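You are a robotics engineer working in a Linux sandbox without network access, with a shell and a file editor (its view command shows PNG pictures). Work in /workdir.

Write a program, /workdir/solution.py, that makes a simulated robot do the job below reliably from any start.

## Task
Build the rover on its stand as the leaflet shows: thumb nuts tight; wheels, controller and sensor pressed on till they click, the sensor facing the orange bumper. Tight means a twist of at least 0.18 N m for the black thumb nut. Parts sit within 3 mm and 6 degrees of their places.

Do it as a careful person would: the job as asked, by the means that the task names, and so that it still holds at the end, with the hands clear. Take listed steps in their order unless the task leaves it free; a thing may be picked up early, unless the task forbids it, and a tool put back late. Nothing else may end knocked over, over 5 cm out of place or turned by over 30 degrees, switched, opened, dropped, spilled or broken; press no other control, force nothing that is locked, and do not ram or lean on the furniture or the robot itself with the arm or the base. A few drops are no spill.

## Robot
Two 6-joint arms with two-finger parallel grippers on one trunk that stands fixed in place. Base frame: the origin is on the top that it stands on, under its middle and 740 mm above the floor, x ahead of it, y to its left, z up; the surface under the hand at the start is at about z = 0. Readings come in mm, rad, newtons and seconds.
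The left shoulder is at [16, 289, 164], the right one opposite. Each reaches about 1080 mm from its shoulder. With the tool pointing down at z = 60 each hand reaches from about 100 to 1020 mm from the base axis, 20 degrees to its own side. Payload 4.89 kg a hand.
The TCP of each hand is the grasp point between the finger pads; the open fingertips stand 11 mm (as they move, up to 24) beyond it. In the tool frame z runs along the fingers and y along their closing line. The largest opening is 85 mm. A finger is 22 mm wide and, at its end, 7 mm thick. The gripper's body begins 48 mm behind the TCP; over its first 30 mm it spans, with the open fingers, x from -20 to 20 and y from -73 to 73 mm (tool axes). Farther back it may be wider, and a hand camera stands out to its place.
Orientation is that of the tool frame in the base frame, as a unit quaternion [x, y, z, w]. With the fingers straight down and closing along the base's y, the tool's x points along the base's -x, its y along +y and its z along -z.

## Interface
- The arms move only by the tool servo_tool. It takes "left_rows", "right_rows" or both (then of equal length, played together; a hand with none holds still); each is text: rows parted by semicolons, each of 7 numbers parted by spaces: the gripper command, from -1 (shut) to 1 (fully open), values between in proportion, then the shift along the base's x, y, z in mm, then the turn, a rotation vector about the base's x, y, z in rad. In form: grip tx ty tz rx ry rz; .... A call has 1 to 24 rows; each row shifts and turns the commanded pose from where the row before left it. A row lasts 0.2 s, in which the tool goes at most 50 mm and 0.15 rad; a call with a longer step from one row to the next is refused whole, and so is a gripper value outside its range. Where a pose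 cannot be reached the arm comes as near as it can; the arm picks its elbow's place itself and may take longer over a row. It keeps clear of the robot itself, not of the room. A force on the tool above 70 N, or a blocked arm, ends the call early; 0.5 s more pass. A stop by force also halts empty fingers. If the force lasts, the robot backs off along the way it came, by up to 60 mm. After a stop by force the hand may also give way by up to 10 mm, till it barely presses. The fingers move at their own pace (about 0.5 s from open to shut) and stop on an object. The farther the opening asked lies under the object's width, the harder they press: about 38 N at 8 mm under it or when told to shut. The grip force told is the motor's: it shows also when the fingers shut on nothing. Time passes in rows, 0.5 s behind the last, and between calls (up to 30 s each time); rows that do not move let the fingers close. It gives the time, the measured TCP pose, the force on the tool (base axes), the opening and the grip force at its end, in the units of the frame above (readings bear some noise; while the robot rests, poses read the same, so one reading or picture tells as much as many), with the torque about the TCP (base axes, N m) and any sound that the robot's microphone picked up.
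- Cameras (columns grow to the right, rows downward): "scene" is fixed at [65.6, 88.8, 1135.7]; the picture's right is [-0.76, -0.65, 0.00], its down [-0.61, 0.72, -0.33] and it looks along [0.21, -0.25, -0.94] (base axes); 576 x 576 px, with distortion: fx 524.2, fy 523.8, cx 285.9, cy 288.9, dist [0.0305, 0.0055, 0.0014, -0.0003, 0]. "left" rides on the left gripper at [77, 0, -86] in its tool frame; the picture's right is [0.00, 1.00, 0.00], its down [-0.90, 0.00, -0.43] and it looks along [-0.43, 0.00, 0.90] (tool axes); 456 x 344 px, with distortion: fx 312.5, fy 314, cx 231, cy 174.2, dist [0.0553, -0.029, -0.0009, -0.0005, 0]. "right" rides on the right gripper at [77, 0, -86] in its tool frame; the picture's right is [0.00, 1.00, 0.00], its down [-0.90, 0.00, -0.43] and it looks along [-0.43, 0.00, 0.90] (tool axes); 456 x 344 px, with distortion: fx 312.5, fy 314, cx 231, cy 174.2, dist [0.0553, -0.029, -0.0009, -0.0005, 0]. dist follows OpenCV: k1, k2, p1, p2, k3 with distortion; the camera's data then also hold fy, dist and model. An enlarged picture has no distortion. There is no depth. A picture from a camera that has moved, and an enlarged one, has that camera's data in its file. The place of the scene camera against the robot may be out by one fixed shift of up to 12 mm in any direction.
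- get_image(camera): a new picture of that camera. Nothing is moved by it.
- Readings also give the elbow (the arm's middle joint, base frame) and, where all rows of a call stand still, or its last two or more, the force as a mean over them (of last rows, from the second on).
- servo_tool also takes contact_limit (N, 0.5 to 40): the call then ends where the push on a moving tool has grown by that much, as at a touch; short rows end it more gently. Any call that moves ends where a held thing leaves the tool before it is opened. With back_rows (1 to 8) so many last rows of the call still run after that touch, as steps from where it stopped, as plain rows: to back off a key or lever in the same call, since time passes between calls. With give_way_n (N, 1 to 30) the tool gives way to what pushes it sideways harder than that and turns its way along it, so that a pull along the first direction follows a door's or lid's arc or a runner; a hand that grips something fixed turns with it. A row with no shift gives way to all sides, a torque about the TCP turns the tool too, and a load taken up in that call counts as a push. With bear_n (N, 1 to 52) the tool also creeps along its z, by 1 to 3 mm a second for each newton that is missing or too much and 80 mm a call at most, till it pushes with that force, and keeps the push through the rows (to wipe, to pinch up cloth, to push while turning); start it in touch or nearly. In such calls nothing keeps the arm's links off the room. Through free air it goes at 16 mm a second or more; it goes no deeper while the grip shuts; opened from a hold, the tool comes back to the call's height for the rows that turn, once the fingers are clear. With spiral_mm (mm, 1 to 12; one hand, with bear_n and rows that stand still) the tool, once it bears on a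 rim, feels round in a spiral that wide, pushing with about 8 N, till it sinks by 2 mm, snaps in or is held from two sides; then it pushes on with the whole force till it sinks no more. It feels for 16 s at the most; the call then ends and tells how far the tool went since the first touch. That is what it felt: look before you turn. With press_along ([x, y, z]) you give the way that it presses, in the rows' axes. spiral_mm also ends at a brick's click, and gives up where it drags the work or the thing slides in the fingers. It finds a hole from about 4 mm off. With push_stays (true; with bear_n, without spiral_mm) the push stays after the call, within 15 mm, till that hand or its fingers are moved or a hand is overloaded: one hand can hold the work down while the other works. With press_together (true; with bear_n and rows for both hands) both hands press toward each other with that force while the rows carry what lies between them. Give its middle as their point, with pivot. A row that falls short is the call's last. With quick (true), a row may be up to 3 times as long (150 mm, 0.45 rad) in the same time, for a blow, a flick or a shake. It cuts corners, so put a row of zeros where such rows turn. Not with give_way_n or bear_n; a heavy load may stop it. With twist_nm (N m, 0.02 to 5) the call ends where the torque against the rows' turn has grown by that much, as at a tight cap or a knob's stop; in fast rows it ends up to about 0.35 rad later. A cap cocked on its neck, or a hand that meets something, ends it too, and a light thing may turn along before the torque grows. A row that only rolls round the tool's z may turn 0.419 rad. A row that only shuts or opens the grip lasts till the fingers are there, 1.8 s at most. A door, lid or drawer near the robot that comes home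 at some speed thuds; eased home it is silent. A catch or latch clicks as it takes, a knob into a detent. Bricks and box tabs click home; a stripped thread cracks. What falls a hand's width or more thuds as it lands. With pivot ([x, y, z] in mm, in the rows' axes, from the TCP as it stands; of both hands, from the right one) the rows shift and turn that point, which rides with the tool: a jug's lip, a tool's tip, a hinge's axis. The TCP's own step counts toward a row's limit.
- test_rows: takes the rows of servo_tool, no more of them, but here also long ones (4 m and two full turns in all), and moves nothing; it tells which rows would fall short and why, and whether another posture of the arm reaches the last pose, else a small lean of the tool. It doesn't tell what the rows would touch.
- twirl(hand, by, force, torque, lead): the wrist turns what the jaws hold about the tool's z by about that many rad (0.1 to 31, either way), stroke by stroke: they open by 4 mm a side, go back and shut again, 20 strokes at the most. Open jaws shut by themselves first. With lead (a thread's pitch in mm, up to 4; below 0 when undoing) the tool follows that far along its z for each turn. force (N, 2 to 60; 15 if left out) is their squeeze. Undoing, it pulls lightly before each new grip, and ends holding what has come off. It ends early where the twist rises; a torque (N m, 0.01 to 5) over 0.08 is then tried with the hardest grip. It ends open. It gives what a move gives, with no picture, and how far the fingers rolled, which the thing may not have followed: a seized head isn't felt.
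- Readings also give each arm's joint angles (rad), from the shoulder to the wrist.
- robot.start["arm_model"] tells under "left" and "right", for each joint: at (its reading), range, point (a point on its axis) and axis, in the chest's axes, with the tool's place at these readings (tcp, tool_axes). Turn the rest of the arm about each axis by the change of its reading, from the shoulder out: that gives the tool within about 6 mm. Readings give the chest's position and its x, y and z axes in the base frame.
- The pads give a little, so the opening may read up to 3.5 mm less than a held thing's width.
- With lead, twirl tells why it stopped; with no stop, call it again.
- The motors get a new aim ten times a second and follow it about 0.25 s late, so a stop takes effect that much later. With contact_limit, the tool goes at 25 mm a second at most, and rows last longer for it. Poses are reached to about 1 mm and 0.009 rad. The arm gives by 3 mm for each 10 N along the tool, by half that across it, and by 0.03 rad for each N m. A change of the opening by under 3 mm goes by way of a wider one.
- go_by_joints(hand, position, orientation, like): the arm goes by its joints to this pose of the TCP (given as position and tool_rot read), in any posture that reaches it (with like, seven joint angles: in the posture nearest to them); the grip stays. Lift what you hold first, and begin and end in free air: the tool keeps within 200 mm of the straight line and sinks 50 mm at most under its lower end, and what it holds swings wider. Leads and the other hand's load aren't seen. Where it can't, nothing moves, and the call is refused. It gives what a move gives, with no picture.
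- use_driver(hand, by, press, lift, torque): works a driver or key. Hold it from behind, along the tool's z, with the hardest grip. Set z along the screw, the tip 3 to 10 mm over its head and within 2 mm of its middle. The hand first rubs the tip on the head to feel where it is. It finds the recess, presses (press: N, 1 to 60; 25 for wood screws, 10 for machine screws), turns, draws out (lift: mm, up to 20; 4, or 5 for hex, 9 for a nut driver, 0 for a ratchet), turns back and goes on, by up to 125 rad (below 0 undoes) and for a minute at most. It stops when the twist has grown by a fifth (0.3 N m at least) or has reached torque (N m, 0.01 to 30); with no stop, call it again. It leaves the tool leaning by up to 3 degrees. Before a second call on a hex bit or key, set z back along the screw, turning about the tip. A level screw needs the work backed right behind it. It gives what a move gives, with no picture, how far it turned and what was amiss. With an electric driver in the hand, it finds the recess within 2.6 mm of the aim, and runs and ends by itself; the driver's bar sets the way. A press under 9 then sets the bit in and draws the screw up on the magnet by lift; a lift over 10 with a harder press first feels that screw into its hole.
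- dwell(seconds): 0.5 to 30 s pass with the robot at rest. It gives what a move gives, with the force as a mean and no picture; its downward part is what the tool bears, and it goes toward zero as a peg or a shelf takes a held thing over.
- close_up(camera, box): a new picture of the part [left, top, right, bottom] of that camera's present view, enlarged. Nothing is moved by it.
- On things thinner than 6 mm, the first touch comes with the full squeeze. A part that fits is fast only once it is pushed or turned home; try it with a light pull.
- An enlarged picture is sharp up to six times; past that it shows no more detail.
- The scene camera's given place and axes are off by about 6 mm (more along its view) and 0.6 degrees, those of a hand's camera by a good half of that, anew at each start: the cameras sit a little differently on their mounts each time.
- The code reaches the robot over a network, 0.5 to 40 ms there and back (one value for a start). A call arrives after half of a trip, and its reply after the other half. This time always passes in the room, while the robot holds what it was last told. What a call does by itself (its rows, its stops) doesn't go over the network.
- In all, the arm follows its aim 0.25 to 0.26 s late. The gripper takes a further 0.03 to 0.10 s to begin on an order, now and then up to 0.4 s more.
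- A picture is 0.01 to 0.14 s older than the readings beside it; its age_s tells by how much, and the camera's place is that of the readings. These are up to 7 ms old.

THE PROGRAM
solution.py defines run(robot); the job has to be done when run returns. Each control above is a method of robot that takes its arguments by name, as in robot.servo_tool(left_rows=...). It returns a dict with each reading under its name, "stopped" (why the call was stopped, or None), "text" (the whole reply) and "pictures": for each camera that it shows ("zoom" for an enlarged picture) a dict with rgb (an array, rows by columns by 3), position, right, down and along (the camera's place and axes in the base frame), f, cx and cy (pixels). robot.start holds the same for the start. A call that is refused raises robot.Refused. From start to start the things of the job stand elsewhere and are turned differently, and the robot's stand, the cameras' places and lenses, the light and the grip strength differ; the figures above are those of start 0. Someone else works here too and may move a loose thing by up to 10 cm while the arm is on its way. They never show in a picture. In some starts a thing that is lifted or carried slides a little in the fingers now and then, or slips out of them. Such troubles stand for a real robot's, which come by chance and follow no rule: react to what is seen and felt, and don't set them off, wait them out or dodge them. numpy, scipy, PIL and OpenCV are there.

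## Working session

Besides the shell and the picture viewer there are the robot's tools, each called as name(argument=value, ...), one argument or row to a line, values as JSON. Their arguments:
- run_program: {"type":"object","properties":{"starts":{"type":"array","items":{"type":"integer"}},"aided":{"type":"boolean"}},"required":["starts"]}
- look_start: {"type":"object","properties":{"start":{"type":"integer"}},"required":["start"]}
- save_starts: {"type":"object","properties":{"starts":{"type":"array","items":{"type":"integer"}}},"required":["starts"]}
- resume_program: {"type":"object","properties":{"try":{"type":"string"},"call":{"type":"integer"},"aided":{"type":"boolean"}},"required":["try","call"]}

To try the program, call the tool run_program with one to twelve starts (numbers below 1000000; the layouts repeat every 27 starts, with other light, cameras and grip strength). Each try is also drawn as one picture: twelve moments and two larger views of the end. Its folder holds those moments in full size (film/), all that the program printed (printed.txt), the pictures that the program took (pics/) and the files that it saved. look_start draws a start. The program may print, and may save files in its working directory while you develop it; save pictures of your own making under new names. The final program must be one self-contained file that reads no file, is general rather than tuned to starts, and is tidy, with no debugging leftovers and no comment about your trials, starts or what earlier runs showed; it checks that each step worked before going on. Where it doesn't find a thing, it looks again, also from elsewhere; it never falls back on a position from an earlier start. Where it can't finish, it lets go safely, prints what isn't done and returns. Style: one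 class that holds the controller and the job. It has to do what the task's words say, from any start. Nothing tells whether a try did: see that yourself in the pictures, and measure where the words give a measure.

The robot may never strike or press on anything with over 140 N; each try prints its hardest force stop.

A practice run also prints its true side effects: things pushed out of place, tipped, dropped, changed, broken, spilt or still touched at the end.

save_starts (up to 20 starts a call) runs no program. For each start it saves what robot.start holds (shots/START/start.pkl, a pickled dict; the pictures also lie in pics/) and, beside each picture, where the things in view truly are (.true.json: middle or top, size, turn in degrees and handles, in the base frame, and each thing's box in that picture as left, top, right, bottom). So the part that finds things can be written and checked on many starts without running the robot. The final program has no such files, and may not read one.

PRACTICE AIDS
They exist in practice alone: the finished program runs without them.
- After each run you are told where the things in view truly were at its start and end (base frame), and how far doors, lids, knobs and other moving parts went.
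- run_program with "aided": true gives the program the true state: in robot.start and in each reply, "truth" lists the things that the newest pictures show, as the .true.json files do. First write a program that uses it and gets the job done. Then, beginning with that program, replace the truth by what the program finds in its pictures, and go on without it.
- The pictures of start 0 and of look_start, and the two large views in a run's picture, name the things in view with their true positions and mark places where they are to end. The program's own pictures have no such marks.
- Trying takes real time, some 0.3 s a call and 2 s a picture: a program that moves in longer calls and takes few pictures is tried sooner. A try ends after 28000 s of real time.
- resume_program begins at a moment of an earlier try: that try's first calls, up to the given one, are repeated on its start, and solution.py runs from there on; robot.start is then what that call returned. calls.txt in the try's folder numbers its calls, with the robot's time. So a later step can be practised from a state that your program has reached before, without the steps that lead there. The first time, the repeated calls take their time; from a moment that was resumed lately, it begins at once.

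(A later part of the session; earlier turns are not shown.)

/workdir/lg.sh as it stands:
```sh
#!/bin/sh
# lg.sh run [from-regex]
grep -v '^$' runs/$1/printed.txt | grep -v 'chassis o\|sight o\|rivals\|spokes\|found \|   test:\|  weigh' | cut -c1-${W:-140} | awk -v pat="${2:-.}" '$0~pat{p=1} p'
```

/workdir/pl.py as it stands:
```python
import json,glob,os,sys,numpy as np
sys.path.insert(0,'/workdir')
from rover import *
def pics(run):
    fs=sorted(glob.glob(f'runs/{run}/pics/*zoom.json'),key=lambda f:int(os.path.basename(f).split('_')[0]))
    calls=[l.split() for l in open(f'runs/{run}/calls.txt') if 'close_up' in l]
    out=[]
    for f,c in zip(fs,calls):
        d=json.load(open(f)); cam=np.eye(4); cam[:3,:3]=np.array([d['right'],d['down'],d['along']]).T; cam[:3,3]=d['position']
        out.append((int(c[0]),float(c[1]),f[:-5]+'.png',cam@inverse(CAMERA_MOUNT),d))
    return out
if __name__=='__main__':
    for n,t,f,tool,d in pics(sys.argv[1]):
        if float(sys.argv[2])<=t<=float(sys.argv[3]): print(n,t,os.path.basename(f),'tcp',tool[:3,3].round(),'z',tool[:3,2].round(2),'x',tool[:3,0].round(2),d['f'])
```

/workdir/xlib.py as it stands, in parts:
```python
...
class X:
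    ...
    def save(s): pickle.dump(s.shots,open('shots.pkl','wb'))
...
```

View /workdir/tmp/m238.png

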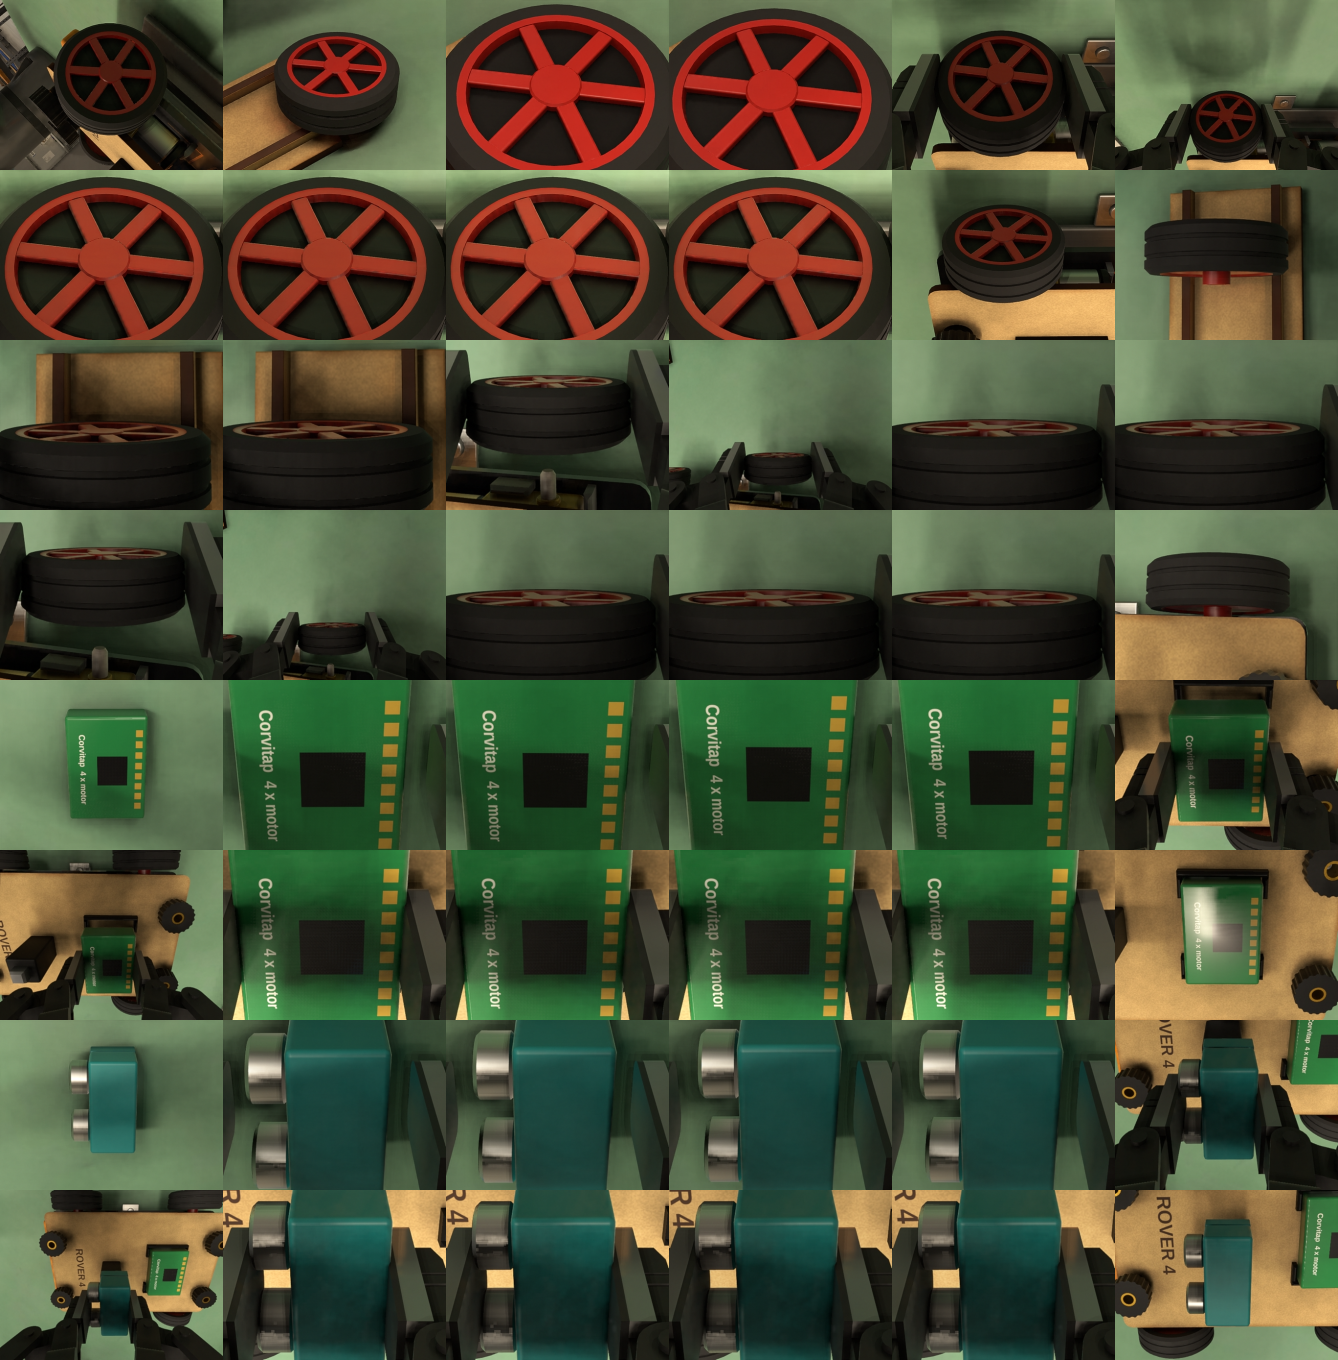

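run_program(
  starts=[260,244,250,263,269,258],
)

```text
start 260: the program ran to its end; ended at 1855 s after 1328 calls; force stops 0; side effects: none; picture: runs/036_start260/film.png
truly, at the start (base frame, mm): yellow gear motor middle [257.0, 64.0, 11.0], turned -23.0 degrees; yellow gear motor middle [74.0, 122.0, 11.0], turned 151.0 degrees; yellow gear motor middle [251.0, -196.0, 11.0], turned -3.0 degrees; yellow gear motor middle [120.0, -241.0, 11.0], turned 168.0 degrees; blue battery pack middle [373.0, 38.0, 10.0], turned -154.0 degrees; wooden deck middle [409.0, -436.0, 26.0], turned -89.0 degrees; white spacer middle [1.0, 178.0, 12.0], turned -66.0 degrees; white spacer middle [470.0, 159.0, 12.0], turned 98.0 degrees; white spacer middle [162.0, 283.0, 12.0], turned 141.0 degrees; white spacer middle [189.0, 346.0, 12.0], turned -165.0 degrees; rover wheel middle [299.0, 183.0, 34.0], turned -13.0 degrees; rover wheel middle [312.0, 242.0, 34.0], turned 167.0 degrees; rover wheel middle [171.0, -333.0, 34.0], turned 2.0 degrees; rover wheel middle [176.0, -370.0, 30.0], turned 162.0 degrees; black thumb nut middle [190.0, -147.0, 9.0], turned -91.0 degrees; black thumb nut middle [392.0, -273.0, 9.0], turned 90.0 degrees
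truly, at the end (base frame, mm): wooden deck middle [250.0, -51.0, 93.0], turned -90.0 degrees; white spacer middle [161.0, -84.0, 55.0], turned 82.0 degrees; rover wheel middle [185.0, 24.0, 54.0], turned 0.0 degrees; rover wheel middle [184.0, -123.0, 54.0], turned 0.0 degrees; rover wheel middle [316.0, -124.0, 54.0], turned -1.0 degrees; rover wheel middle [316.0, 23.0, 54.0], turned -5.0 degrees; black thumb nut middle [161.0, -16.0, 80.0], turned -179.0 degrees; black thumb nut middle [161.0, -84.0, 80.0], turned 79.0 degrees; black thumb nut middle [339.0, -16.0, 80.0], turned 72.0 degrees; black thumb nut middle [339.0, -84.0, 80.0], turned -84.0 degrees; green controller middle [286.0, -51.0, 80.0], turned 90.0 degrees; distance sensor middle [217.0, -51.0, 125.0], turned -90.0 degrees; small stock bin middle [300.0, -580.0, 35.0], turned -90.0 degrees; small stock bin middle [300.0, 480.0, 35.0], turned -90.0 degrees
A wheel is not where it should be; looking for it.
The rover is built.

start 244: the program ran to its end; ended at 1343 s after 888 calls; force stops 0; side effects: none; picture: runs/036_start244/film.png
truly, at the start (base frame, mm): yellow gear motor middle [173.0, 81.0, 11.0], turned -2.0 degrees; yellow gear motor middle [211.0, 140.0, 11.0], turned 164.0 degrees; yellow gear motor middle [262.0, -163.0, 11.0], turned 9.0 degrees; yellow gear motor middle [245.0, -278.0, 11.0], turned -147.0 degrees; blue battery pack middle [330.0, 140.0, 10.0], turned 90.0 degrees; wooden deck middle [508.0, -317.0, 26.0], turned -123.0 degrees; white spacer middle [394.0, 169.0, 12.0], turned -91.0 degrees; white spacer middle [180.0, -248.0, 12.0], turned -116.0 degrees; white spacer middle [97.0, 227.0, 12.0], turned -120.0 degrees; white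 spacer middle [312.0, 305.0, 12.0], turned -150.0 degrees; rover wheel middle [210.0, 227.0, 34.0], turned 8.0 degrees; rover wheel middle [202.0, 286.0, 34.0], turned -172.0 degrees; rover wheel middle [299.0, -387.0, 34.0], turned -29.0 degrees; rover wheel middle [270.0, -439.0, 34.0], turned 151.0 degrees; black thumb nut middle [324.0, -213.0, 9.0], turned -93.0 degrees; black thumb nut middle [162.0, -19.0, 9.0], turned 10.0 degrees
truly, at the end (base frame, mm): wooden deck middle [301.0, -50.0, 93.0], turned -90.0 degrees; rover wheel middle [366.0, -124.0, 54.0], turned -180.0 degrees; rover wheel middle [366.0, 23.0, 54.0], turned -179.0 degrees; rover wheel middle [235.0, -124.0, 54.0], turned -1.0 degrees; rover wheel middle [234.0, 23.0, 54.0], turned -1.0 degrees; black thumb nut middle [211.0, -16.0, 80.0], turned -134.0 degrees; black thumb nut middle [389.0, -16.0, 80.0], turned -18.0 degrees; black thumb nut middle [211.0, -84.0, 80.0], turned 53.0 degrees; black thumb nut middle [389.0, -84.0, 80.0], turned -87.0 degrees; green controller middle [337.0, -50.0, 80.0], turned -90.0 degrees; distance sensor middle [269.0, -50.0, 125.0], turned -90.0 degrees; small stock bin middle [350.0, -580.0, 35.0], turned -90.0 degrees; small stock bin middle [350.0, 480.0, 35.0], turned -90.0 degrees; wheel rest middle [284.0, -415.0, 6.0], turned -119.0 degrees
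The rover is built.

start 250: the program ran to its end; ended at 1609 s after 1078 calls; force stops 0; side effects: none; picture: runs/036_start250/film.png
truly, at the start (base frame, mm): yellow gear motor middle [139.0, -38.0, 11.0], turned 34.0 degrees; yellow gear motor middle [139.0, 115.0, 11.0], turned -154.0 degrees; yellow gear motor middle [213.0, -143.0, 11.0], turned 17.0 degrees; yellow gear motor middle [252.0, -262.0, 11.0], turned 176.0 degrees; blue battery pack middle [309.0, 368.0, 10.0], turned -32.0 degrees; wooden deck middle [436.0, -386.0, 26.0], turned -71.0 degrees; white spacer middle [78.0, -20.0, 12.0], turned 88.0 degrees; white spacer middle [439.0, 203.0, 12.0], turned -19.0 degrees; white spacer middle [378.0, 257.0, 12.0], turned -143.0 degrees; white spacer middle [242.0, 182.0, 12.0], turned 27.0 degrees; rover wheel middle [193.0, 274.0, 34.0], turned 16.0 degrees; rover wheel middle [176.0, 331.0, 34.0], turned -164.0 degrees; rover wheel middle [140.0, -256.0, 34.0], turned -1.0 degrees; rover wheel middle [140.0, -316.0, 34.0], turned 179.0 degrees; black thumb nut middle [417.0, -258.0, 9.0], turned -64.0 degrees; black thumb nut middle [377.0, -151.0, 9.0], turned 152.0 degrees
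truly, at the end (base frame, mm): wooden deck middle [300.0, -51.0, 93.0], turned -90.0 degrees; rover wheel middle [234.0, 24.0, 54.0], turned 0.0 degrees; rover wheel middle [366.0, -123.0, 54.0], turned 0.0 degrees; rover wheel middle [234.0, -123.0, 54.0], turned -1.0 degrees; rover wheel middle [365.0, 24.0, 54.0], turned 0.0 degrees; black thumb nut middle [211.0, -84.0, 80.0], turned -112.0 degrees; black thumb nut middle [389.0, -16.0, 80.0], turned 20.0 degrees; black thumb nut middle [389.0, -84.0, 80.0], turned 14.0 degrees; black thumb nut middle [211.0, -16.0, 80.0], turned 3.0 degrees; green controller middle [336.0, -51.0, 80.0], turned 90.0 degrees; distance sensor middle [267.0, -51.0, 125.0], turned -90.0 degrees; small stock bin middle [350.0, -580.0, 35.0], turned -90.0 degrees; small stock bin middle [350.0, 480.0, 35.0], turned -90.0 degrees
A wheel is not where it should be; looking for it.
The rover is built.

start 263: the program ran to its end; ended at 1413 s after 926 calls; force stops 0; side effects: none; picture: runs/036_start263/film.png
truly, at the start (base frame, mm): yellow gear motor middle [239.0, -7.0, 11.0], turned -25.0 degrees; yellow gear motor middle [119.0, 45.0, 11.0], turned 178.0 degrees; yellow gear motor middle [334.0, -206.0, 11.0], turned 39.0 degrees; yellow gear motor middle [245.0, -293.0, 11.0], turned -160.0 degrees; blue battery pack middle [439.0, 259.0, 10.0], turned 122.0 degrees; wooden deck middle [494.0, -406.0, 26.0], turned 84.0 degrees; white spacer middle [394.0, 134.0, 12.0], turned 85.0 degrees; white spacer middle [410.0, -155.0, 12.0], turned 61.0 degrees; white spacer middle [448.0, -12.0, 12.0], turned 95.0 degrees; white spacer middle [337.0, 201.0, 12.0], turned -9.0 degrees; rover wheel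 middle [249.0, 166.0, 34.0], turned 23.0 degrees; rover wheel middle [225.0, 221.0, 34.0], turned -157.0 degrees; rover wheel middle [293.0, -400.0, 34.0], turned -11.0 degrees; rover wheel middle [282.0, -459.0, 34.0], turned 169.0 degrees; black thumb nut middle [172.0, -357.0, 9.0], turned -13.0 degrees; black thumb nut middle [455.0, -225.0, 9.0], turned -147.0 degrees
truly, at the end (base frame, mm): blue battery pack middle [300.0, -100.0, 54.0], turned 90.0 degrees; wooden deck middle [301.0, -100.0, 93.0], turned -90.0 degrees; white spacer middle [212.0, -66.0, 55.0], turned 62.0 degrees; white spacer middle [389.0, -66.0, 55.0], turned 33.0 degrees; white spacer middle [211.0, -133.0, 55.0], turned 36.0 degrees; rover wheel middle [367.0, -27.0, 54.0], turned -179.0 degrees; rover wheel middle [366.0, -173.0, 54.0], turned -1.0 degrees; rover wheel middle [234.0, -173.0, 54.0], turned 179.0 degrees; black thumb nut middle [389.0, -66.0, 80.0], turned 52.0 degrees; black thumb nut middle [389.0, -134.0, 80.0], turned 151.0 degrees; green controller middle [337.0, -100.0, 80.0], turned 90.0 degrees; distance sensor middle [268.0, -100.0, 125.0], turned -90.0 degrees; small stock bin middle [350.0, -630.0, 35.0], turned -90.0 degrees; small stock bin middle [350.0, 430.0, 35.0], turned -90.0 degrees; wheel rest middle [287.0, -431.0, 6.0], turned -101.0 degrees
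A battery is not where it should be; looking for it.
The rover is built.

start 269: the program ran to its end; ended at 1438 s after 965 calls; force stops 0; side effects: none; picture: runs/036_start269/film.png
truly, at the start (base frame, mm): yellow gear motor middle [173.0, 32.0, 11.0], turned -5.0 degrees; yellow gear motor middle [195.0, 213.0, 11.0], turned 170.0 degrees; yellow gear motor middle [240.0, -73.0, 11.0], turned -2.0 degrees; yellow gear motor middle [220.0, -158.0, 11.0], turned 166.0 degrees; blue battery pack middle [324.0, 225.0, 10.0], turned 93.0 degrees; wooden deck middle [464.0, -342.0, 26.0], turned 96.0 degrees; white spacer middle [331.0, -140.0, 12.0], turned -13.0 degrees; white spacer middle [112.0, 35.0, 12.0], turned -163.0 degrees; white spacer middle [447.0, 110.0, 12.0], turned 26.0 degrees; white spacer middle [69.0, 30.0, 12.0], turned 83.0 degrees; rover wheel middle [239.0, -324.0, 34.0], turned -25.0 degrees; rover wheel middle [214.0, -378.0, 34.0], turned 155.0 degrees; black thumb nut middle [109.0, -91.0, 9.0], turned 148.0 degrees; black thumb nut middle [390.0, 130.0, 9.0], turned 29.0 degrees; black thumb nut middle [298.0, -238.0, 9.0], turned -104.0 degrees; black thumb nut middle [244.0, 107.0, 9.0], turned 104.0 degrees
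truly, at the end (base frame, mm): wooden deck middle [300.0, 0.0, 93.0], turned -90.0 degrees; rover wheel middle [234.0, 73.0, 54.0], turned 1.0 degrees; rover wheel middle [235.0, -73.0, 54.0], turned 1.0 degrees; rover wheel middle [365.0, -73.0, 54.0], turned 0.0 degrees; rover wheel middle [367.0, 73.0, 54.0], turned -2.0 degrees; black thumb nut middle [211.0, -34.0, 80.0], turned 60.0 degrees; black thumb nut middle [211.0, 34.0, 80.0], turned -34.0 degrees; black thumb nut middle [389.0, -34.0, 80.0], turned -156.0 degrees; black thumb nut middle [389.0, 34.0, 80.0], turned 81.0 degrees; green controller middle [336.0, 0.0, 80.0], turned 90.0 degrees; distance sensor middle [268.0, 0.0, 125.0], turned -91.0 degrees; small stock bin middle [350.0, -530.0, 35.0], turned -90.0 degrees; small stock bin middle [350.0, 530.0, 35.0], turned -90.0 degrees
The rover is built.

start 258: the program ran to its end; ended at 1395 s after 921 calls; force stops 0; side effects: none; picture: runs/036_start258/film.png
truly, at the start (base frame, mm): yellow gear motor middle [206.0, 77.0, 11.0], turned 11.0 degrees; yellow gear motor middle [282.0, 149.0, 11.0], turned 156.0 degrees; yellow gear motor middle [338.0, -174.0, 11.0], turned 21.0 degrees; yellow gear motor middle [213.0, -215.0, 11.0], turned 149.0 degrees; blue battery pack middle [106.0, 167.0, 10.0], turned 91.0 degrees; wooden deck middle [406.0, -393.0, 26.0], turned -86.0 degrees; white spacer middle [364.0, 153.0, 12.0], turned -141.0 degrees; white spacer middle [404.0, 204.0, 12.0], turned 13.0 degrees; white spacer middle [301.0, 84.0, 12.0], turned -125.0 degrees; white spacer middle [396.0, 314.0, 12.0], turned 74.0 degrees; rover wheel middle [241.0, 287.0, 34.0], turned -31.0 degrees; rover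 wheel middle [272.0, 338.0, 34.0], turned 149.0 degrees; rover wheel middle [221.0, -341.0, 34.0], turned 11.0 degrees; rover wheel middle [233.0, -399.0, 34.0], turned -169.0 degrees; black thumb nut middle [105.0, -48.0, 9.0], turned -150.0 degrees; black thumb nut middle [174.0, -126.0, 9.0], turned -142.0 degrees
truly, at the end (base frame, mm): wooden deck middle [301.0, -49.0, 93.0], turned -90.0 degrees; rover wheel middle [235.0, 24.0, 54.0], turned 1.0 degrees; rover wheel middle [235.0, -123.0, 54.0], turned 0.0 degrees; rover wheel middle [366.0, -123.0, 54.0], turned -1.0 degrees; rover wheel middle [366.0, 24.0, 54.0], turned -2.0 degrees; black thumb nut middle [389.0, -83.0, 80.0], turned 138.0 degrees; black thumb nut middle [211.0, -84.0, 80.0], turned 155.0 degrees; black thumb nut middle [389.0, -15.0, 80.0], turned -12.0 degrees; black thumb nut middle [211.0, -16.0, 80.0], turned -90.0 degrees; green controller middle [337.0, -49.0, 80.0], turned 90.0 degrees; distance sensor middle [268.0, -49.0, 125.0], turned -90.0 degrees; small stock bin middle [350.0, -580.0, 35.0], turned -90.0 degrees; small stock bin middle [350.0, 480.0, 35.0], turned -90.0 degrees
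The rover is built.
```

```bash
cd /workdir && python3 - <<'E'
from PIL import Image
import sys; sys.path.insert(0,'.')
from pl import *
m=Image.new('RGB',(1200,1100))
for k,s in enumerate((260,244,250,263,269,258)):
    m.paste(Image.open(f'runs/036_start{s}/film.png').crop((120,600,520,1000)),(400*(k%3),400*(k//3)))
P=pics('036_start263'); f0=min(p[4]['f'] for p in P)
W=[p for p in P if p[4]['f']<f0*1.02][-3:]
for k,p in enumerate(W): m.paste(Image.open(p[2]).resize((400,300)),(400*k,800))
m.save('tmp/m036.png')
E
for s in 260 250; do echo $s; grep -c twirl runs/036_start$s/calls.txt; grep twirl runs/036_start$s/calls.txt | tail -1; done
```

```text
260
8
818 1256.0 s twirl
250
8
711 1184.1 s twirl
```

View /workdir/tmp/m036.png

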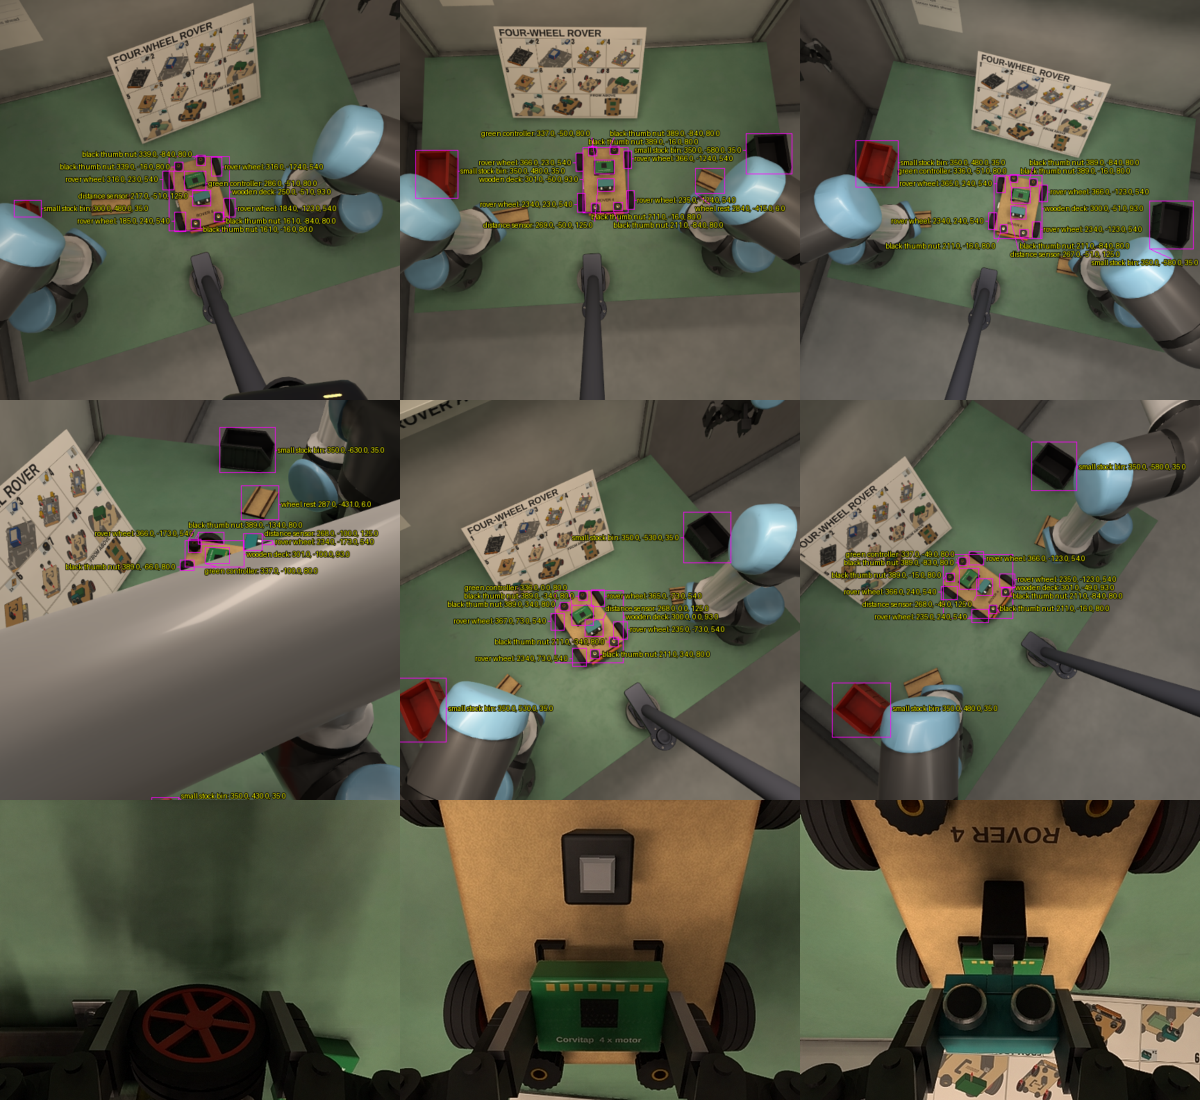

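```bash
cd /workdir && cat > t48.py <<'E'
from PIL import Image, ImageDraw
from pl import *
rows=[]
for run in ['034_start220','034_start225','034_start229','036_start260','036_start250','036_start263']:
    P=pics(run); f0=min(p[4]['f'] for p in P)
    low=next(k for k,p in enumerate(P) if p[3][2,3]<125 and p[1]>90 and p[4]['f']>f0*1.1 and p[4]['position'][2]<215)
    last=-99
    for k in range(low,len(P)):
        n,t,f,tool,d=P[k]
        reach=(20-d['position'][2])/d['along'][2]
        if d['f']<f0*1.06 and abs(reach-330)<12 and d['position'][2]>250:
            if k-last>5:
                print(run,n,t,[ (p[0],p[1],p[3][:3,3].round().tolist()) for p in P[k-3:k]])
                rows.append([(run[-3:],p) for p in P[k-3:k+4]])
            last=k
m=Image.new('RGB',(7*220,166*len(rows)))
for r,row in enumerate(rows):
    for c,(s,p) in enumerate(row):
        i=Image.open(p[2]).convert('RGB').resize((220,166)); ImageDraw.Draw(i).text((3,3),f'{s} {p[1]:.0f}s',fill='yellow'); m.paste(i,(220*c,166*r))
m.save('tmp/ev.png')
E
python3 t48.py
```

```text
034_start220 150 132.2 [(137, 121.5, [355.0, 364.0, 31.0]), (140, 123.2, [355.0, 362.0, 29.0]), (143, 125.0, [355.0, 361.0, 28.0])]
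034_start220 203 194.5 [(194, 186.7, [447.0, -390.0, 335.0]), (197, 189.1, [259.0, -298.0, 326.0]), (200, 191.6, [172.0, -157.0, 322.0])]
034_start225 165 164.2 [(149, 133.4, [302.0, 50.0, 78.0]), (152, 135.2, [301.0, 50.0, 79.0]), (161, 160.8, [304.0, 48.0, 144.0])]
034_start225 771 1265.2 [(754, 1241.0, [133.0, 197.0, 135.0]), (757, 1244.9, [124.0, 215.0, 53.0]), (760, 1246.7, [124.0, 215.0, 52.0])]
034_start225 873 1360.9 [(852, 1341.9, [372.0, 139.0, 73.0]), (855, 1343.7, [372.0, 139.0, 73.0]), (869, 1357.1, [388.0, 99.0, 130.0])]
034_start229 308 276.4 [(297, 266.4, [338.0, 100.0, 96.0]), (300, 268.1, [339.0, 100.0, 94.0]), (303, 269.8, [339.0, 101.0, 95.0])]
036_start260 965 1431.5 [(949, 1412.8, [320.0, -139.0, 73.0]), (956, 1423.0, [341.0, -91.0, 132.0]), (961, 1427.3, [239.0, -339.0, 89.0])]
036_start260 1000 1452.6 [(974, 1437.7, [55.0, -275.0, 121.0]), (978, 1442.3, [-48.0, -301.0, 120.0]), (982, 1445.2, [-22.0, -273.0, 120.0])]
036_start260 1056 1496.2 [(1051, 1492.7, [169.0, 159.0, 324.0]), (1052, 1492.8, [169.0, 159.0, 324.0]), (1053, 1493.0, [169.0, 159.0, 324.0])]
036_start250 848 1364.0 [(822, 1323.8, [370.0, -137.0, 72.0]), (834, 1346.3, [367.0, -145.0, 75.0]), (838, 1353.2, [454.0, -194.0, 60.0])]
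036_start263 162 146.5 [(149, 134.0, [439.0, 260.0, 111.0]), (152, 138.0, [439.0, 259.0, 26.0]), (155, 139.7, [439.0, 259.0, 26.0])]
```

View /workdir/tmp/ev.png

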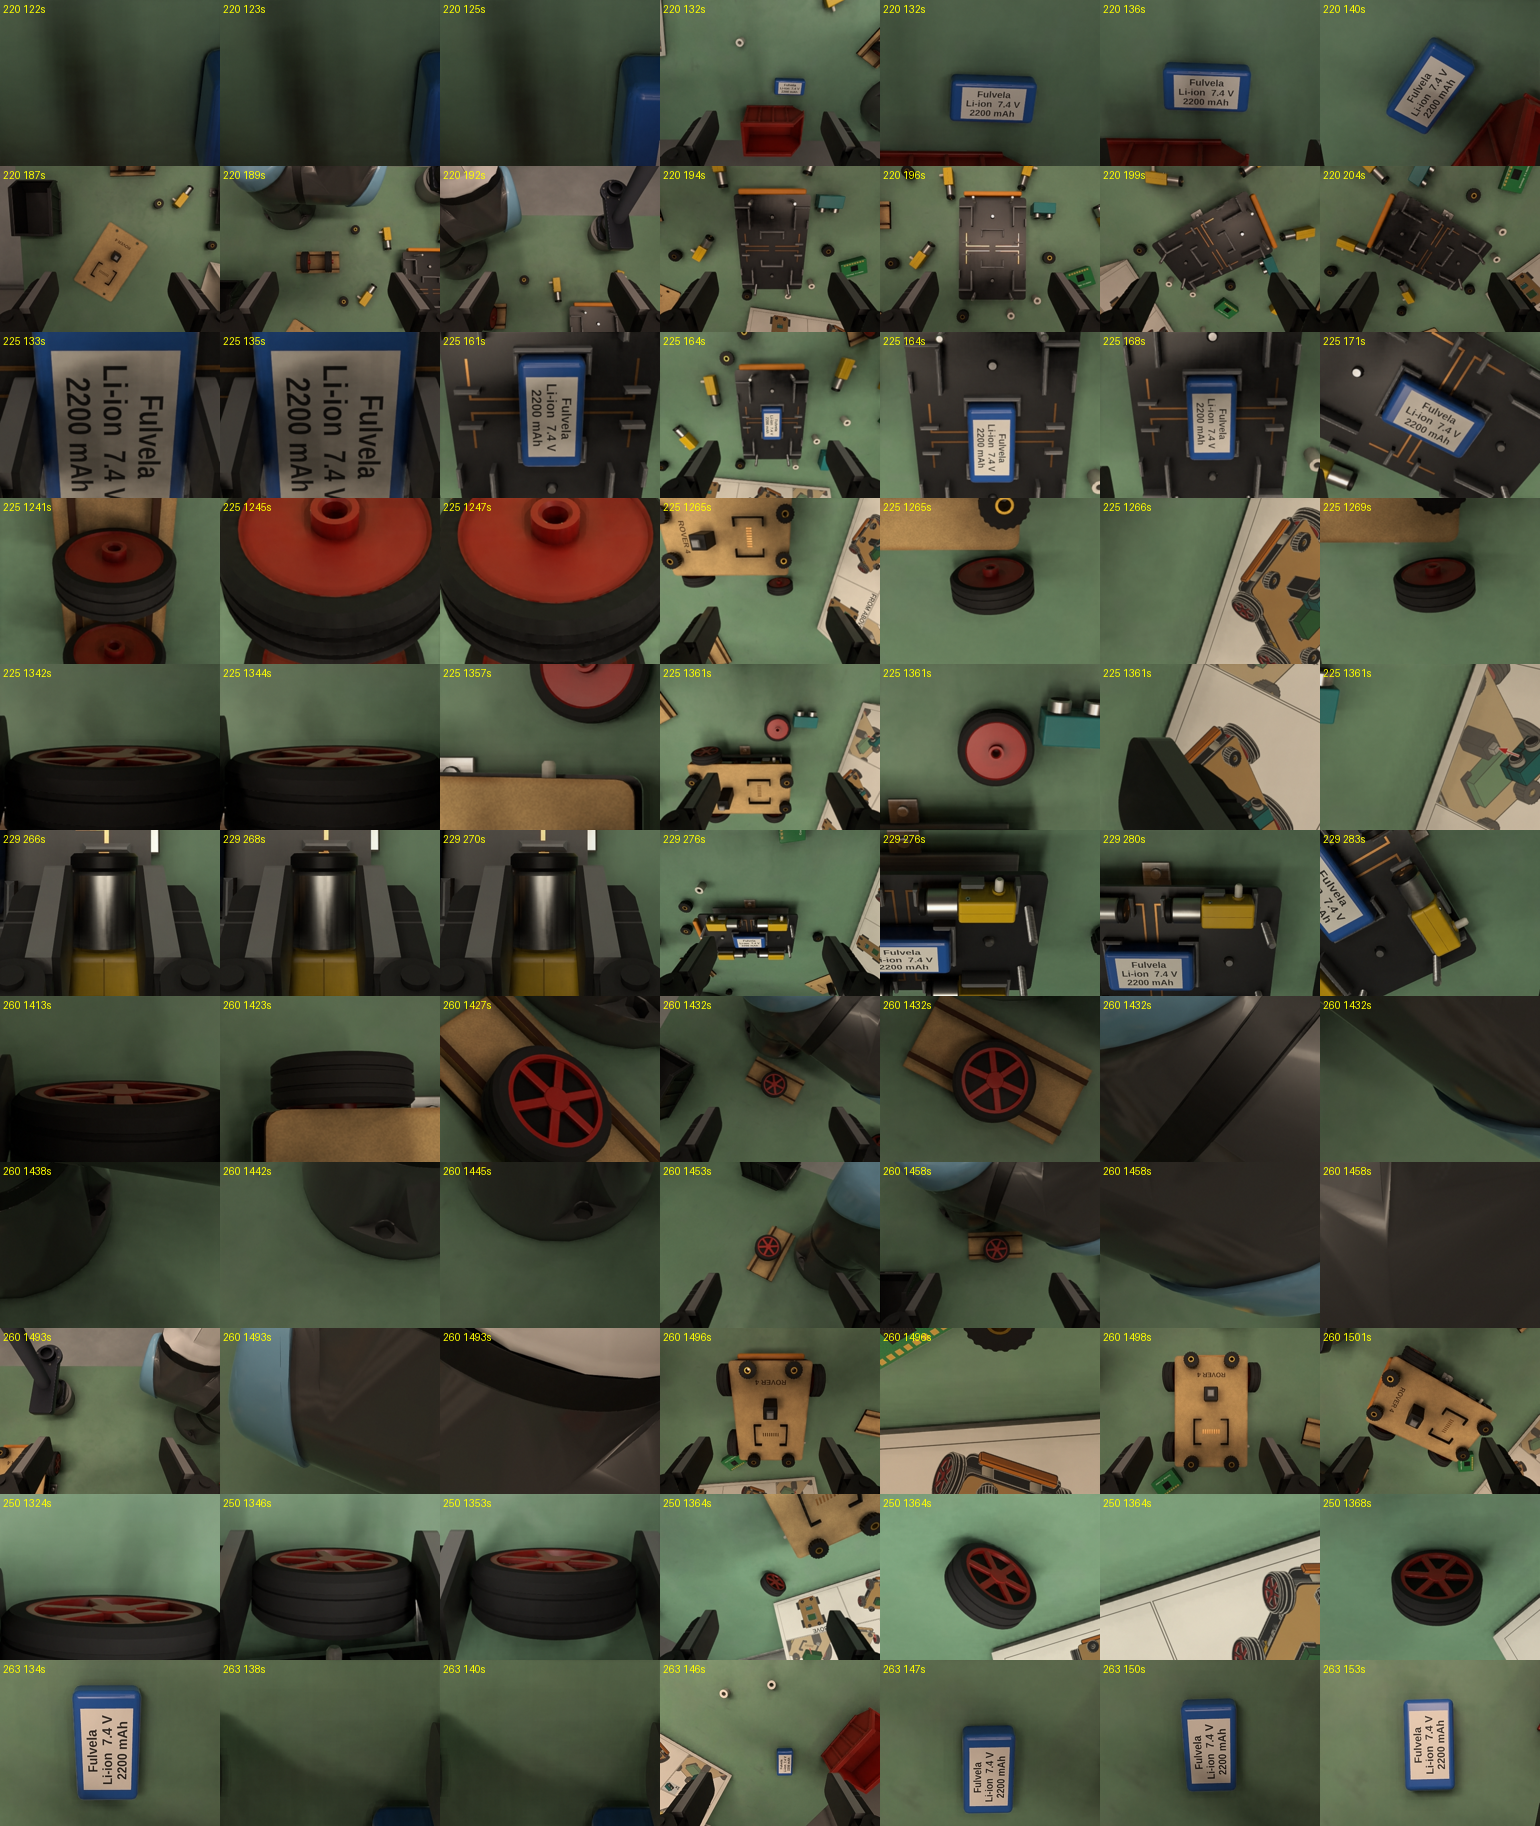

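```bash
cd /workdir && awk '$1>=800 && $1<=872' runs/034_start225/calls.txt | tr '\n' ';'; echo; python3 pl.py 034_start225 1270 1362 | cut -c1-140; echo; python3 pl.py 036_start250 1285 1362 | cut -c1-140; echo; W=170 ./lg.sh 033_start22 'PLAN wheel left cost 10' | sed -n 1,22p;  W=170 ./lg.sh 033_start49 'PLAN wheel left cost 9.7' | sed -n 1,22p
```

```text
800 1291.9 s close_up;801 1293.2 s servo_tool;802 1294.3 s dwell;803 1294.3 s close_up;804 1295.0 s servo_tool;805 1296.0 s dwell;806 1296.0 s close_up;807 1296.8 s servo_tool;808 1297.8 s dwell;809 1297.8 s close_up;810 1298.6 s servo_tool;811 1299.6 s dwell;812 1299.6 s close_up;813 1301.7 s servo_tool;814 1302.5 s servo_tool;815 1303.2 s servo_tool;816 1304.1 s servo_tool;817 1305.7 s servo_tool;818 1306.6 s servo_tool;819 1306.6 s close_up;820 1315.0 s test_rows;821 1315.1 s test_rows;822 1317.7 s servo_tool;823 1318.7 s dwell;824 1318.8 s close_up;825 1320.2 s servo_tool;826 1322.7 s servo_tool;827 1322.7 s close_up;828 1323.5 s servo_tool;829 1324.5 s dwell;830 1324.5 s close_up;831 1325.2 s servo_tool;832 1326.2 s dwell;833 1326.3 s close_up;834 1327.0 s servo_tool;835 1328.0 s dwell;836 1328.0 s close_up;837 1329.0 s servo_tool;838 1330.1 s servo_tool;839 1330.2 s test_rows;840 1335.2 s servo_tool;841 1336.2 s dwell;842 1336.2 s close_up;843 1336.3 s close_up;844 1337.3 s servo_tool;845 1338.4 s dwell;846 1338.4 s close_up;847 1339.1 s servo_tool;848 1340.1 s dwell;849 1340.2 s close_up;850 1340.9 s servo_tool;851 1341.9 s dwell;852 1341.9 s close_up;853 1342.7 s servo_tool;854 1343.7 s dwell;855 1343.7 s close_up;856 1345.5 s servo_tool;857 1347.1 s servo_tool;858 1347.8 s servo_tool;859 1348.5 s servo_tool;860 1349.2 s servo_tool;861 1350.0 s servo_tool;862 1350.7 s servo_tool;863 1351.4 s servo_tool;864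 1352.4 s servo_tool;865 1353.7 s servo_tool;866 1354.6 s servo_tool;867 1356.2 s servo_tool;868 1357.1 s servo_tool;869 1357.1 s close_up;870 1358.5 s servo_tool;871 1358.9 s test_rows;872 1360.9 s servo_tool;
781 1272.4 836_zoom.png tcp [373. -48. 145.] z [-0.01  0.   -1.  ] x [-0.87  0.5   0.01] 726.9
785 1276.3 840_zoom.png tcp [388. -88. 142.] z [-0.    0.43 -0.9 ] x [-0.    0.9   0.43] 648.7
790 1282.9 845_zoom.png tcp [388. -62. 121.] z [-0.  0. -1.] x [-0.11  0.99  0.  ] 985.5
793 1286.9 848_zoom.png tcp [389. -62.  35.] z [-0.  0. -1.] x [-0.11  0.99  0.  ] 1058.4
799 1291.9 854_zoom.png tcp [365. -50.  62.] z [-0.  0. -1.] x [-0.  1.  0.] 568.0
800 1291.9 855_zoom.png tcp [365. -50.  62.] z [-0.  0. -1.] x [-0.  1.  0.] 319.0
803 1294.3 858_zoom.png tcp [367. -41.  62.] z [-0.01  0.01 -1.  ] x [-0.    1.    0.01] 1058.4
806 1296.0 861_zoom.png tcp [366. -41.  63.] z [-0.01  0.01 -1.  ] x [-0.    1.    0.01] 1058.4
809 1297.8 864_zoom.png tcp [367. -40.  61.] z [-0.  0. -1.] x [-0.  1.  0.] 1058.4
812 1299.6 867_zoom.png tcp [367. -40.  62.] z [ 0.    0.01 -1.  ] x [-0.    1.    0.01] 1058.4
819 1306.6 874_zoom.png tcp [367. -28. 131.] z [ 0.    0.01 -1.  ] x [-0.    1.    0.01] 893.5
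824 1318.8 879_zoom.png tcp [ 97. 217. 121.] z [-0.01  0.55 -0.83] x [-0.49  0.73  0.48] 1089.9
827 1322.7 882_zoom.png tcp [ 97. 263.  51.] z [-0.01  0.55 -0.84] x [-0.49  0.73  0.48] 1058.4
830 1324.5 885_zoom.png tcp [ 97. 264.  51.] z [-0.01  0.54 -0.84] x [-0.48  0.73  0.48] 1058.4
833 1326.3 888_zoom.png tcp [ 97. 263.  51.] z [-0.01  0.55 -0.84] x [-0.49  0.73  0.48] 1058.4
836 1328.0 891_zoom.png tcp [ 96. 263.  52.] z [-0.01  0.54 -0.84] x [-0.48  0.73  0.48] 1058.4
842 1336.2 898_zoom.png tcp [371. 146.  72.] z [-0.22  0.49 -0.84] x [0.12 0.87 0.48] 773.8
843 1336.3 899_zoom.png tcp [371. 146.  72.] z [-0.22  0.49 -0.84] x [0.12 0.87 0.48] 319.0
846 1338.4 902_zoom.png tcp [371. 139.  72.] z [-0.22  0.49 -0.84] x [0.12 0.87 0.48] 1058.4
849 1340.2 905_zoom.png tcp [372. 138.  72.] z [-0.23  0.5  -0.83] x [0.13 0.86 0.49] 1058.4
852 1341.9 908_zoom.png tcp [372. 139.  73.] z [-0.23  0.5  -0.84] x [0.13 0.87 0.48] 1058.4
855 1343.7 911_zoom.png tcp [372. 139.  73.] z [-0.22  0.49 -0.84] x [0.12 0.87 0.48] 1058.4
869 1357.1 925_zoom.png tcp [388.  99. 130.] z [-0.22  0.49 -0.84] x [0.12 0.87 0.48] 1027.4
873 1360.9 929_zoom.png tcp [365. 190. 232.] z [-0.  0. -1.] x [0.01 1.   0.  ] 319.0
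874 1361.0 930_zoom.png tcp [365. 190. 232.] z [-0.  0. -1.] x [0.01 1.   0.  ] 910.3
875 1361.2 931_zoom.png tcp [365. 190. 232.] z [-0.  0. -1.] x [0.01 1.   0.  ] 1220.0
876 1361.2 932_zoom.png tcp [365. 190. 232.] z [-0.  0. -1.] x [0.01 1.   0.  ] 1038.0

799 1298.0 856_zoom.png tcp [207. 299. 122.] z [-0.35  0.42 -0.84] x [-0.12  0.87  0.48] 1089.9
802 1302.0 859_zoom.png tcp [177. 338.  52.] z [-0.36  0.42 -0.84] x [-0.13  0.86  0.49] 1058.4
805 1303.8 862_zoom.png tcp [180. 336.  51.] z [-0.35  0.42 -0.84] x [-0.12  0.87  0.49] 1058.4
808 1305.6 865_zoom.png tcp [179. 337.  51.] z [-0.36  0.41 -0.84] x [-0.12  0.87  0.48] 1058.4
815 1319.7 872_zoom.png tcp [ 368. -145.   73.] z [-0.23 -0.5  -0.84] x [ 0.13 -0.87  0.48] 773.8
816 1319.8 873_zoom.png tcp [ 368. -145.   73.] z [-0.23 -0.5  -0.84] x [ 0.13 -0.87  0.48] 319.0
819 1322.0 876_zoom.png tcp [ 368. -138.   72.] z [-0.22 -0.5  -0.84] x [ 0.14 -0.87  0.48] 1058.4
822 1323.8 879_zoom.png tcp [ 370. -137.   72.] z [-0.22 -0.5  -0.84] x [ 0.14 -0.87  0.48] 1058.4
834 1346.3 892_zoom.png tcp [ 367. -145.   75.] z [-0.17 -0.51 -0.84] x [ 0.06 -0.86  0.51] 765.8
838 1353.2 896_zoom.png tcp [ 454. -194.   60.] z [-0.25  0.44 -0.86] x [-0.44  0.74  0.5 ] 765.8

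[1542] PLAN wheel left cost 10.0 from [125. 266.  34.] lean 33 33 roll -46 -52 tcp [17.8  4.8  1.5] w 56 70 64
[1560]   grip o84 a0.95 s0.96 [ 0.4  -0.34  0.12] [-0.01 -0.2   0.09]
[1571]    in gap 5.3 [71.  80.7 29.4] F [0.2, 0.8, 0.2] T [0.01, 0.01, 0.05] o 55.6 26.7
   #1120 stop: stopped in row 1 (left hand): it sank and bears again, or is held from two sides; the commanded pose is now th
   #1120 ['heard: snap']
[1576]    spiral gap 0.5 [72.  75.9 30.1] F [-1.4, 1.4, 0.9] T [-0.05, 0.07, -0.17] o 55.6 26.2
[1579]   seat o86 a0.84 s0.94 [ 0.68  0.71 -0.22] [-2.86  0.04  0.19]
[1579] DONE rear right wheel
[1579] SAVED seat17 call 1124
[1579] PLAN controller left cost 1.0 from [275. 243.   8.] lean 0 0 roll 35 -45 tcp [-0.   0.  20.3] w 40 54 48
[1598]   grip o88 a0.95 s0.91 [ 0.35 -0.27  0.18] [ 0.01  0.24 -0.28]
[1608]    in gap 1.0 [34.9  0.7 57.7] F [-0.1, -0.4, 0.3] T [-0.01, 0.0, 0.0] o 40.1 26.9
   #1156 ['heard: snap']
[1608]    push gap -0.0 [35.6  0.5 56.7] F [-1.4, -0.6, -0.9] T [-0.09, 0.01, 0.0] o 40.1 26.9
[1612]   seat o90 a0.85 s1.00 [ 0.21  0.34 -0.55] [0.27 0.04 0.34]
[1612] DONE controller
[1612] PLAN sensor left cost 0.1 from [384. 226.  14.] lean 0 0 roll -5 -39 tcp [ 4.2  0.  18. ] w 30.4 44.4 38.4
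[1628]   grip o92 a0.90 s1.00 [ 0.27 -0.17  0.02] [-0.05 -0.03 -0.07]
[1637]    in gap 1.4 [-32.7  -2.1 100.7] F [-3.0, 1.2, -0.2] T [0.05, 0.12, 0.04] o 31.2 27.3
[1638]    push gap 0.8 [-33.   -2.  100.1] F [-1.6, 0.0, 2.0] T [0.07, 0.04, 0.03] o 31.2 26.5
[1639]    push gap 0.8 [-33.   -2.  100.1] F [-0.5, 0.0, 1.2] T [0.0, 0.02, 0.03] o 31.2 26.4
   #1191 ['heard: snap']
[1555] PLAN wheel left cost 9.7 from [125. 267.  34.] lean 33 33 roll -46 -52 tcp [17.8  4.8  1.5] w 56 70 64
[1578]   grip o87 a0.95 s0.96 [0.33 0.31 0.1 ] [-0.01 -0.19  0.18]
[1589]    in gap 1.7 [69.5 78.1 29.4] F [0.7, 0.5, 0.1] T [0.01, -0.01, 0.04] o 55.6 21.9
[1590]    push gap 1.5 [69.4 77.9 29.4] F [2.0, 2.5, 1.0] T [0.01, -0.02, 0.09] o 55.6 21.7
[1590]    push gap 1.2 [69.7 77.6 29.3] F [-0.3, 4.8, 3.7] T [-0.03, -0.07, 0.1] o 55.6 21.9
[1591]    push gap 1.1 [69.7 77.5 29.3] F [-1.0, 7.5, 4.4] T [-0.02, -0.1, 0.2] o 55.6 22.2
[1592]    push gap 1.0 [69.7 77.4 29.3] F [0.5, 8.1, 2.4] T [-0.05, -0.06, 0.24] o 55.6 22.1
[1593]    push gap 0.8 [69.7 77.2 29.2] F [0.6, 11.7, 5.0] T [-0.04, -0.13, 0.32] o 55.6 21.5
[1593]    push gap 0.7 [69.7 77.1 29.2] F [-1.8, 12.8, 5.8] T [-0.06, -0.13, 0.37] o 55.6 21.6
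[1597]   grip o89 a0.96 s0.96 [-0.05  0.02  0.05] [-0.   -0.02  0.05]
[1605]    in gap 1.9 [69.5 78.3 29.3] F [0.1, 1.7, 0.8] T [-0.04, -0.01, 0.01] o 55.6 22.2
[1606]    push gap 1.7 [69.6 78.1 29.3] F [-1.4, 4.7, 1.5] T [-0.03, -0.06, 0.1] o 55.6 21.5
[1607]    push gap 1.7 [69.6 78.1 29.3] F [-1.3, 3.9, 0.0] T [0.02, -0.03, 0.14] o 55.6 21.7
[1607]    push gap 1.5 [69.6 77.9 29.3] F [-0.2, 7.1, 2.1] T [-0.02, -0.06, 0.22] o 55.6 21.6
[1608]    push gap 1.3 [69.5 77.7 29.4] F [-2.3, 11.6, 3.7] T [-0.03, -0.07, 0.32] o 55.6 21.9
[1609]    push gap 1.2 [69.5 77.6 29.4] F [-1.2, 11.6, 3.0] T [0.01, -0.07, 0.32] o 55.6 21.7
[1610]    push gap 1.0 [69.5 77.4 29.4] F [-0.5, 15.6, 2.6] T [0.03, -0.01, 0.45] o 55.6 21.9
[1613]   grip o91 a0.95 s0.96 [-0.04  0.    0.05] [-0.    0.03  0.02]
[1618]    in gap 2.5 [69.6 78.9 29.2] F [0.8, 0.8, 0.7] T [0.0, 0.0, 0.02] o 55.6 22.6
   #1156 stop: stopped in row 1 (left hand): it sank and bears again, or is held from two sides; the commanded pose is now th
   #1156 ['heard: snap']
[1624]    spiral gap -0.3 [68.8 76.1 31. ] F [-0.7, 1.8, 1.2] T [0.02, 0.0, 0.03] o 55.6 22.0
```

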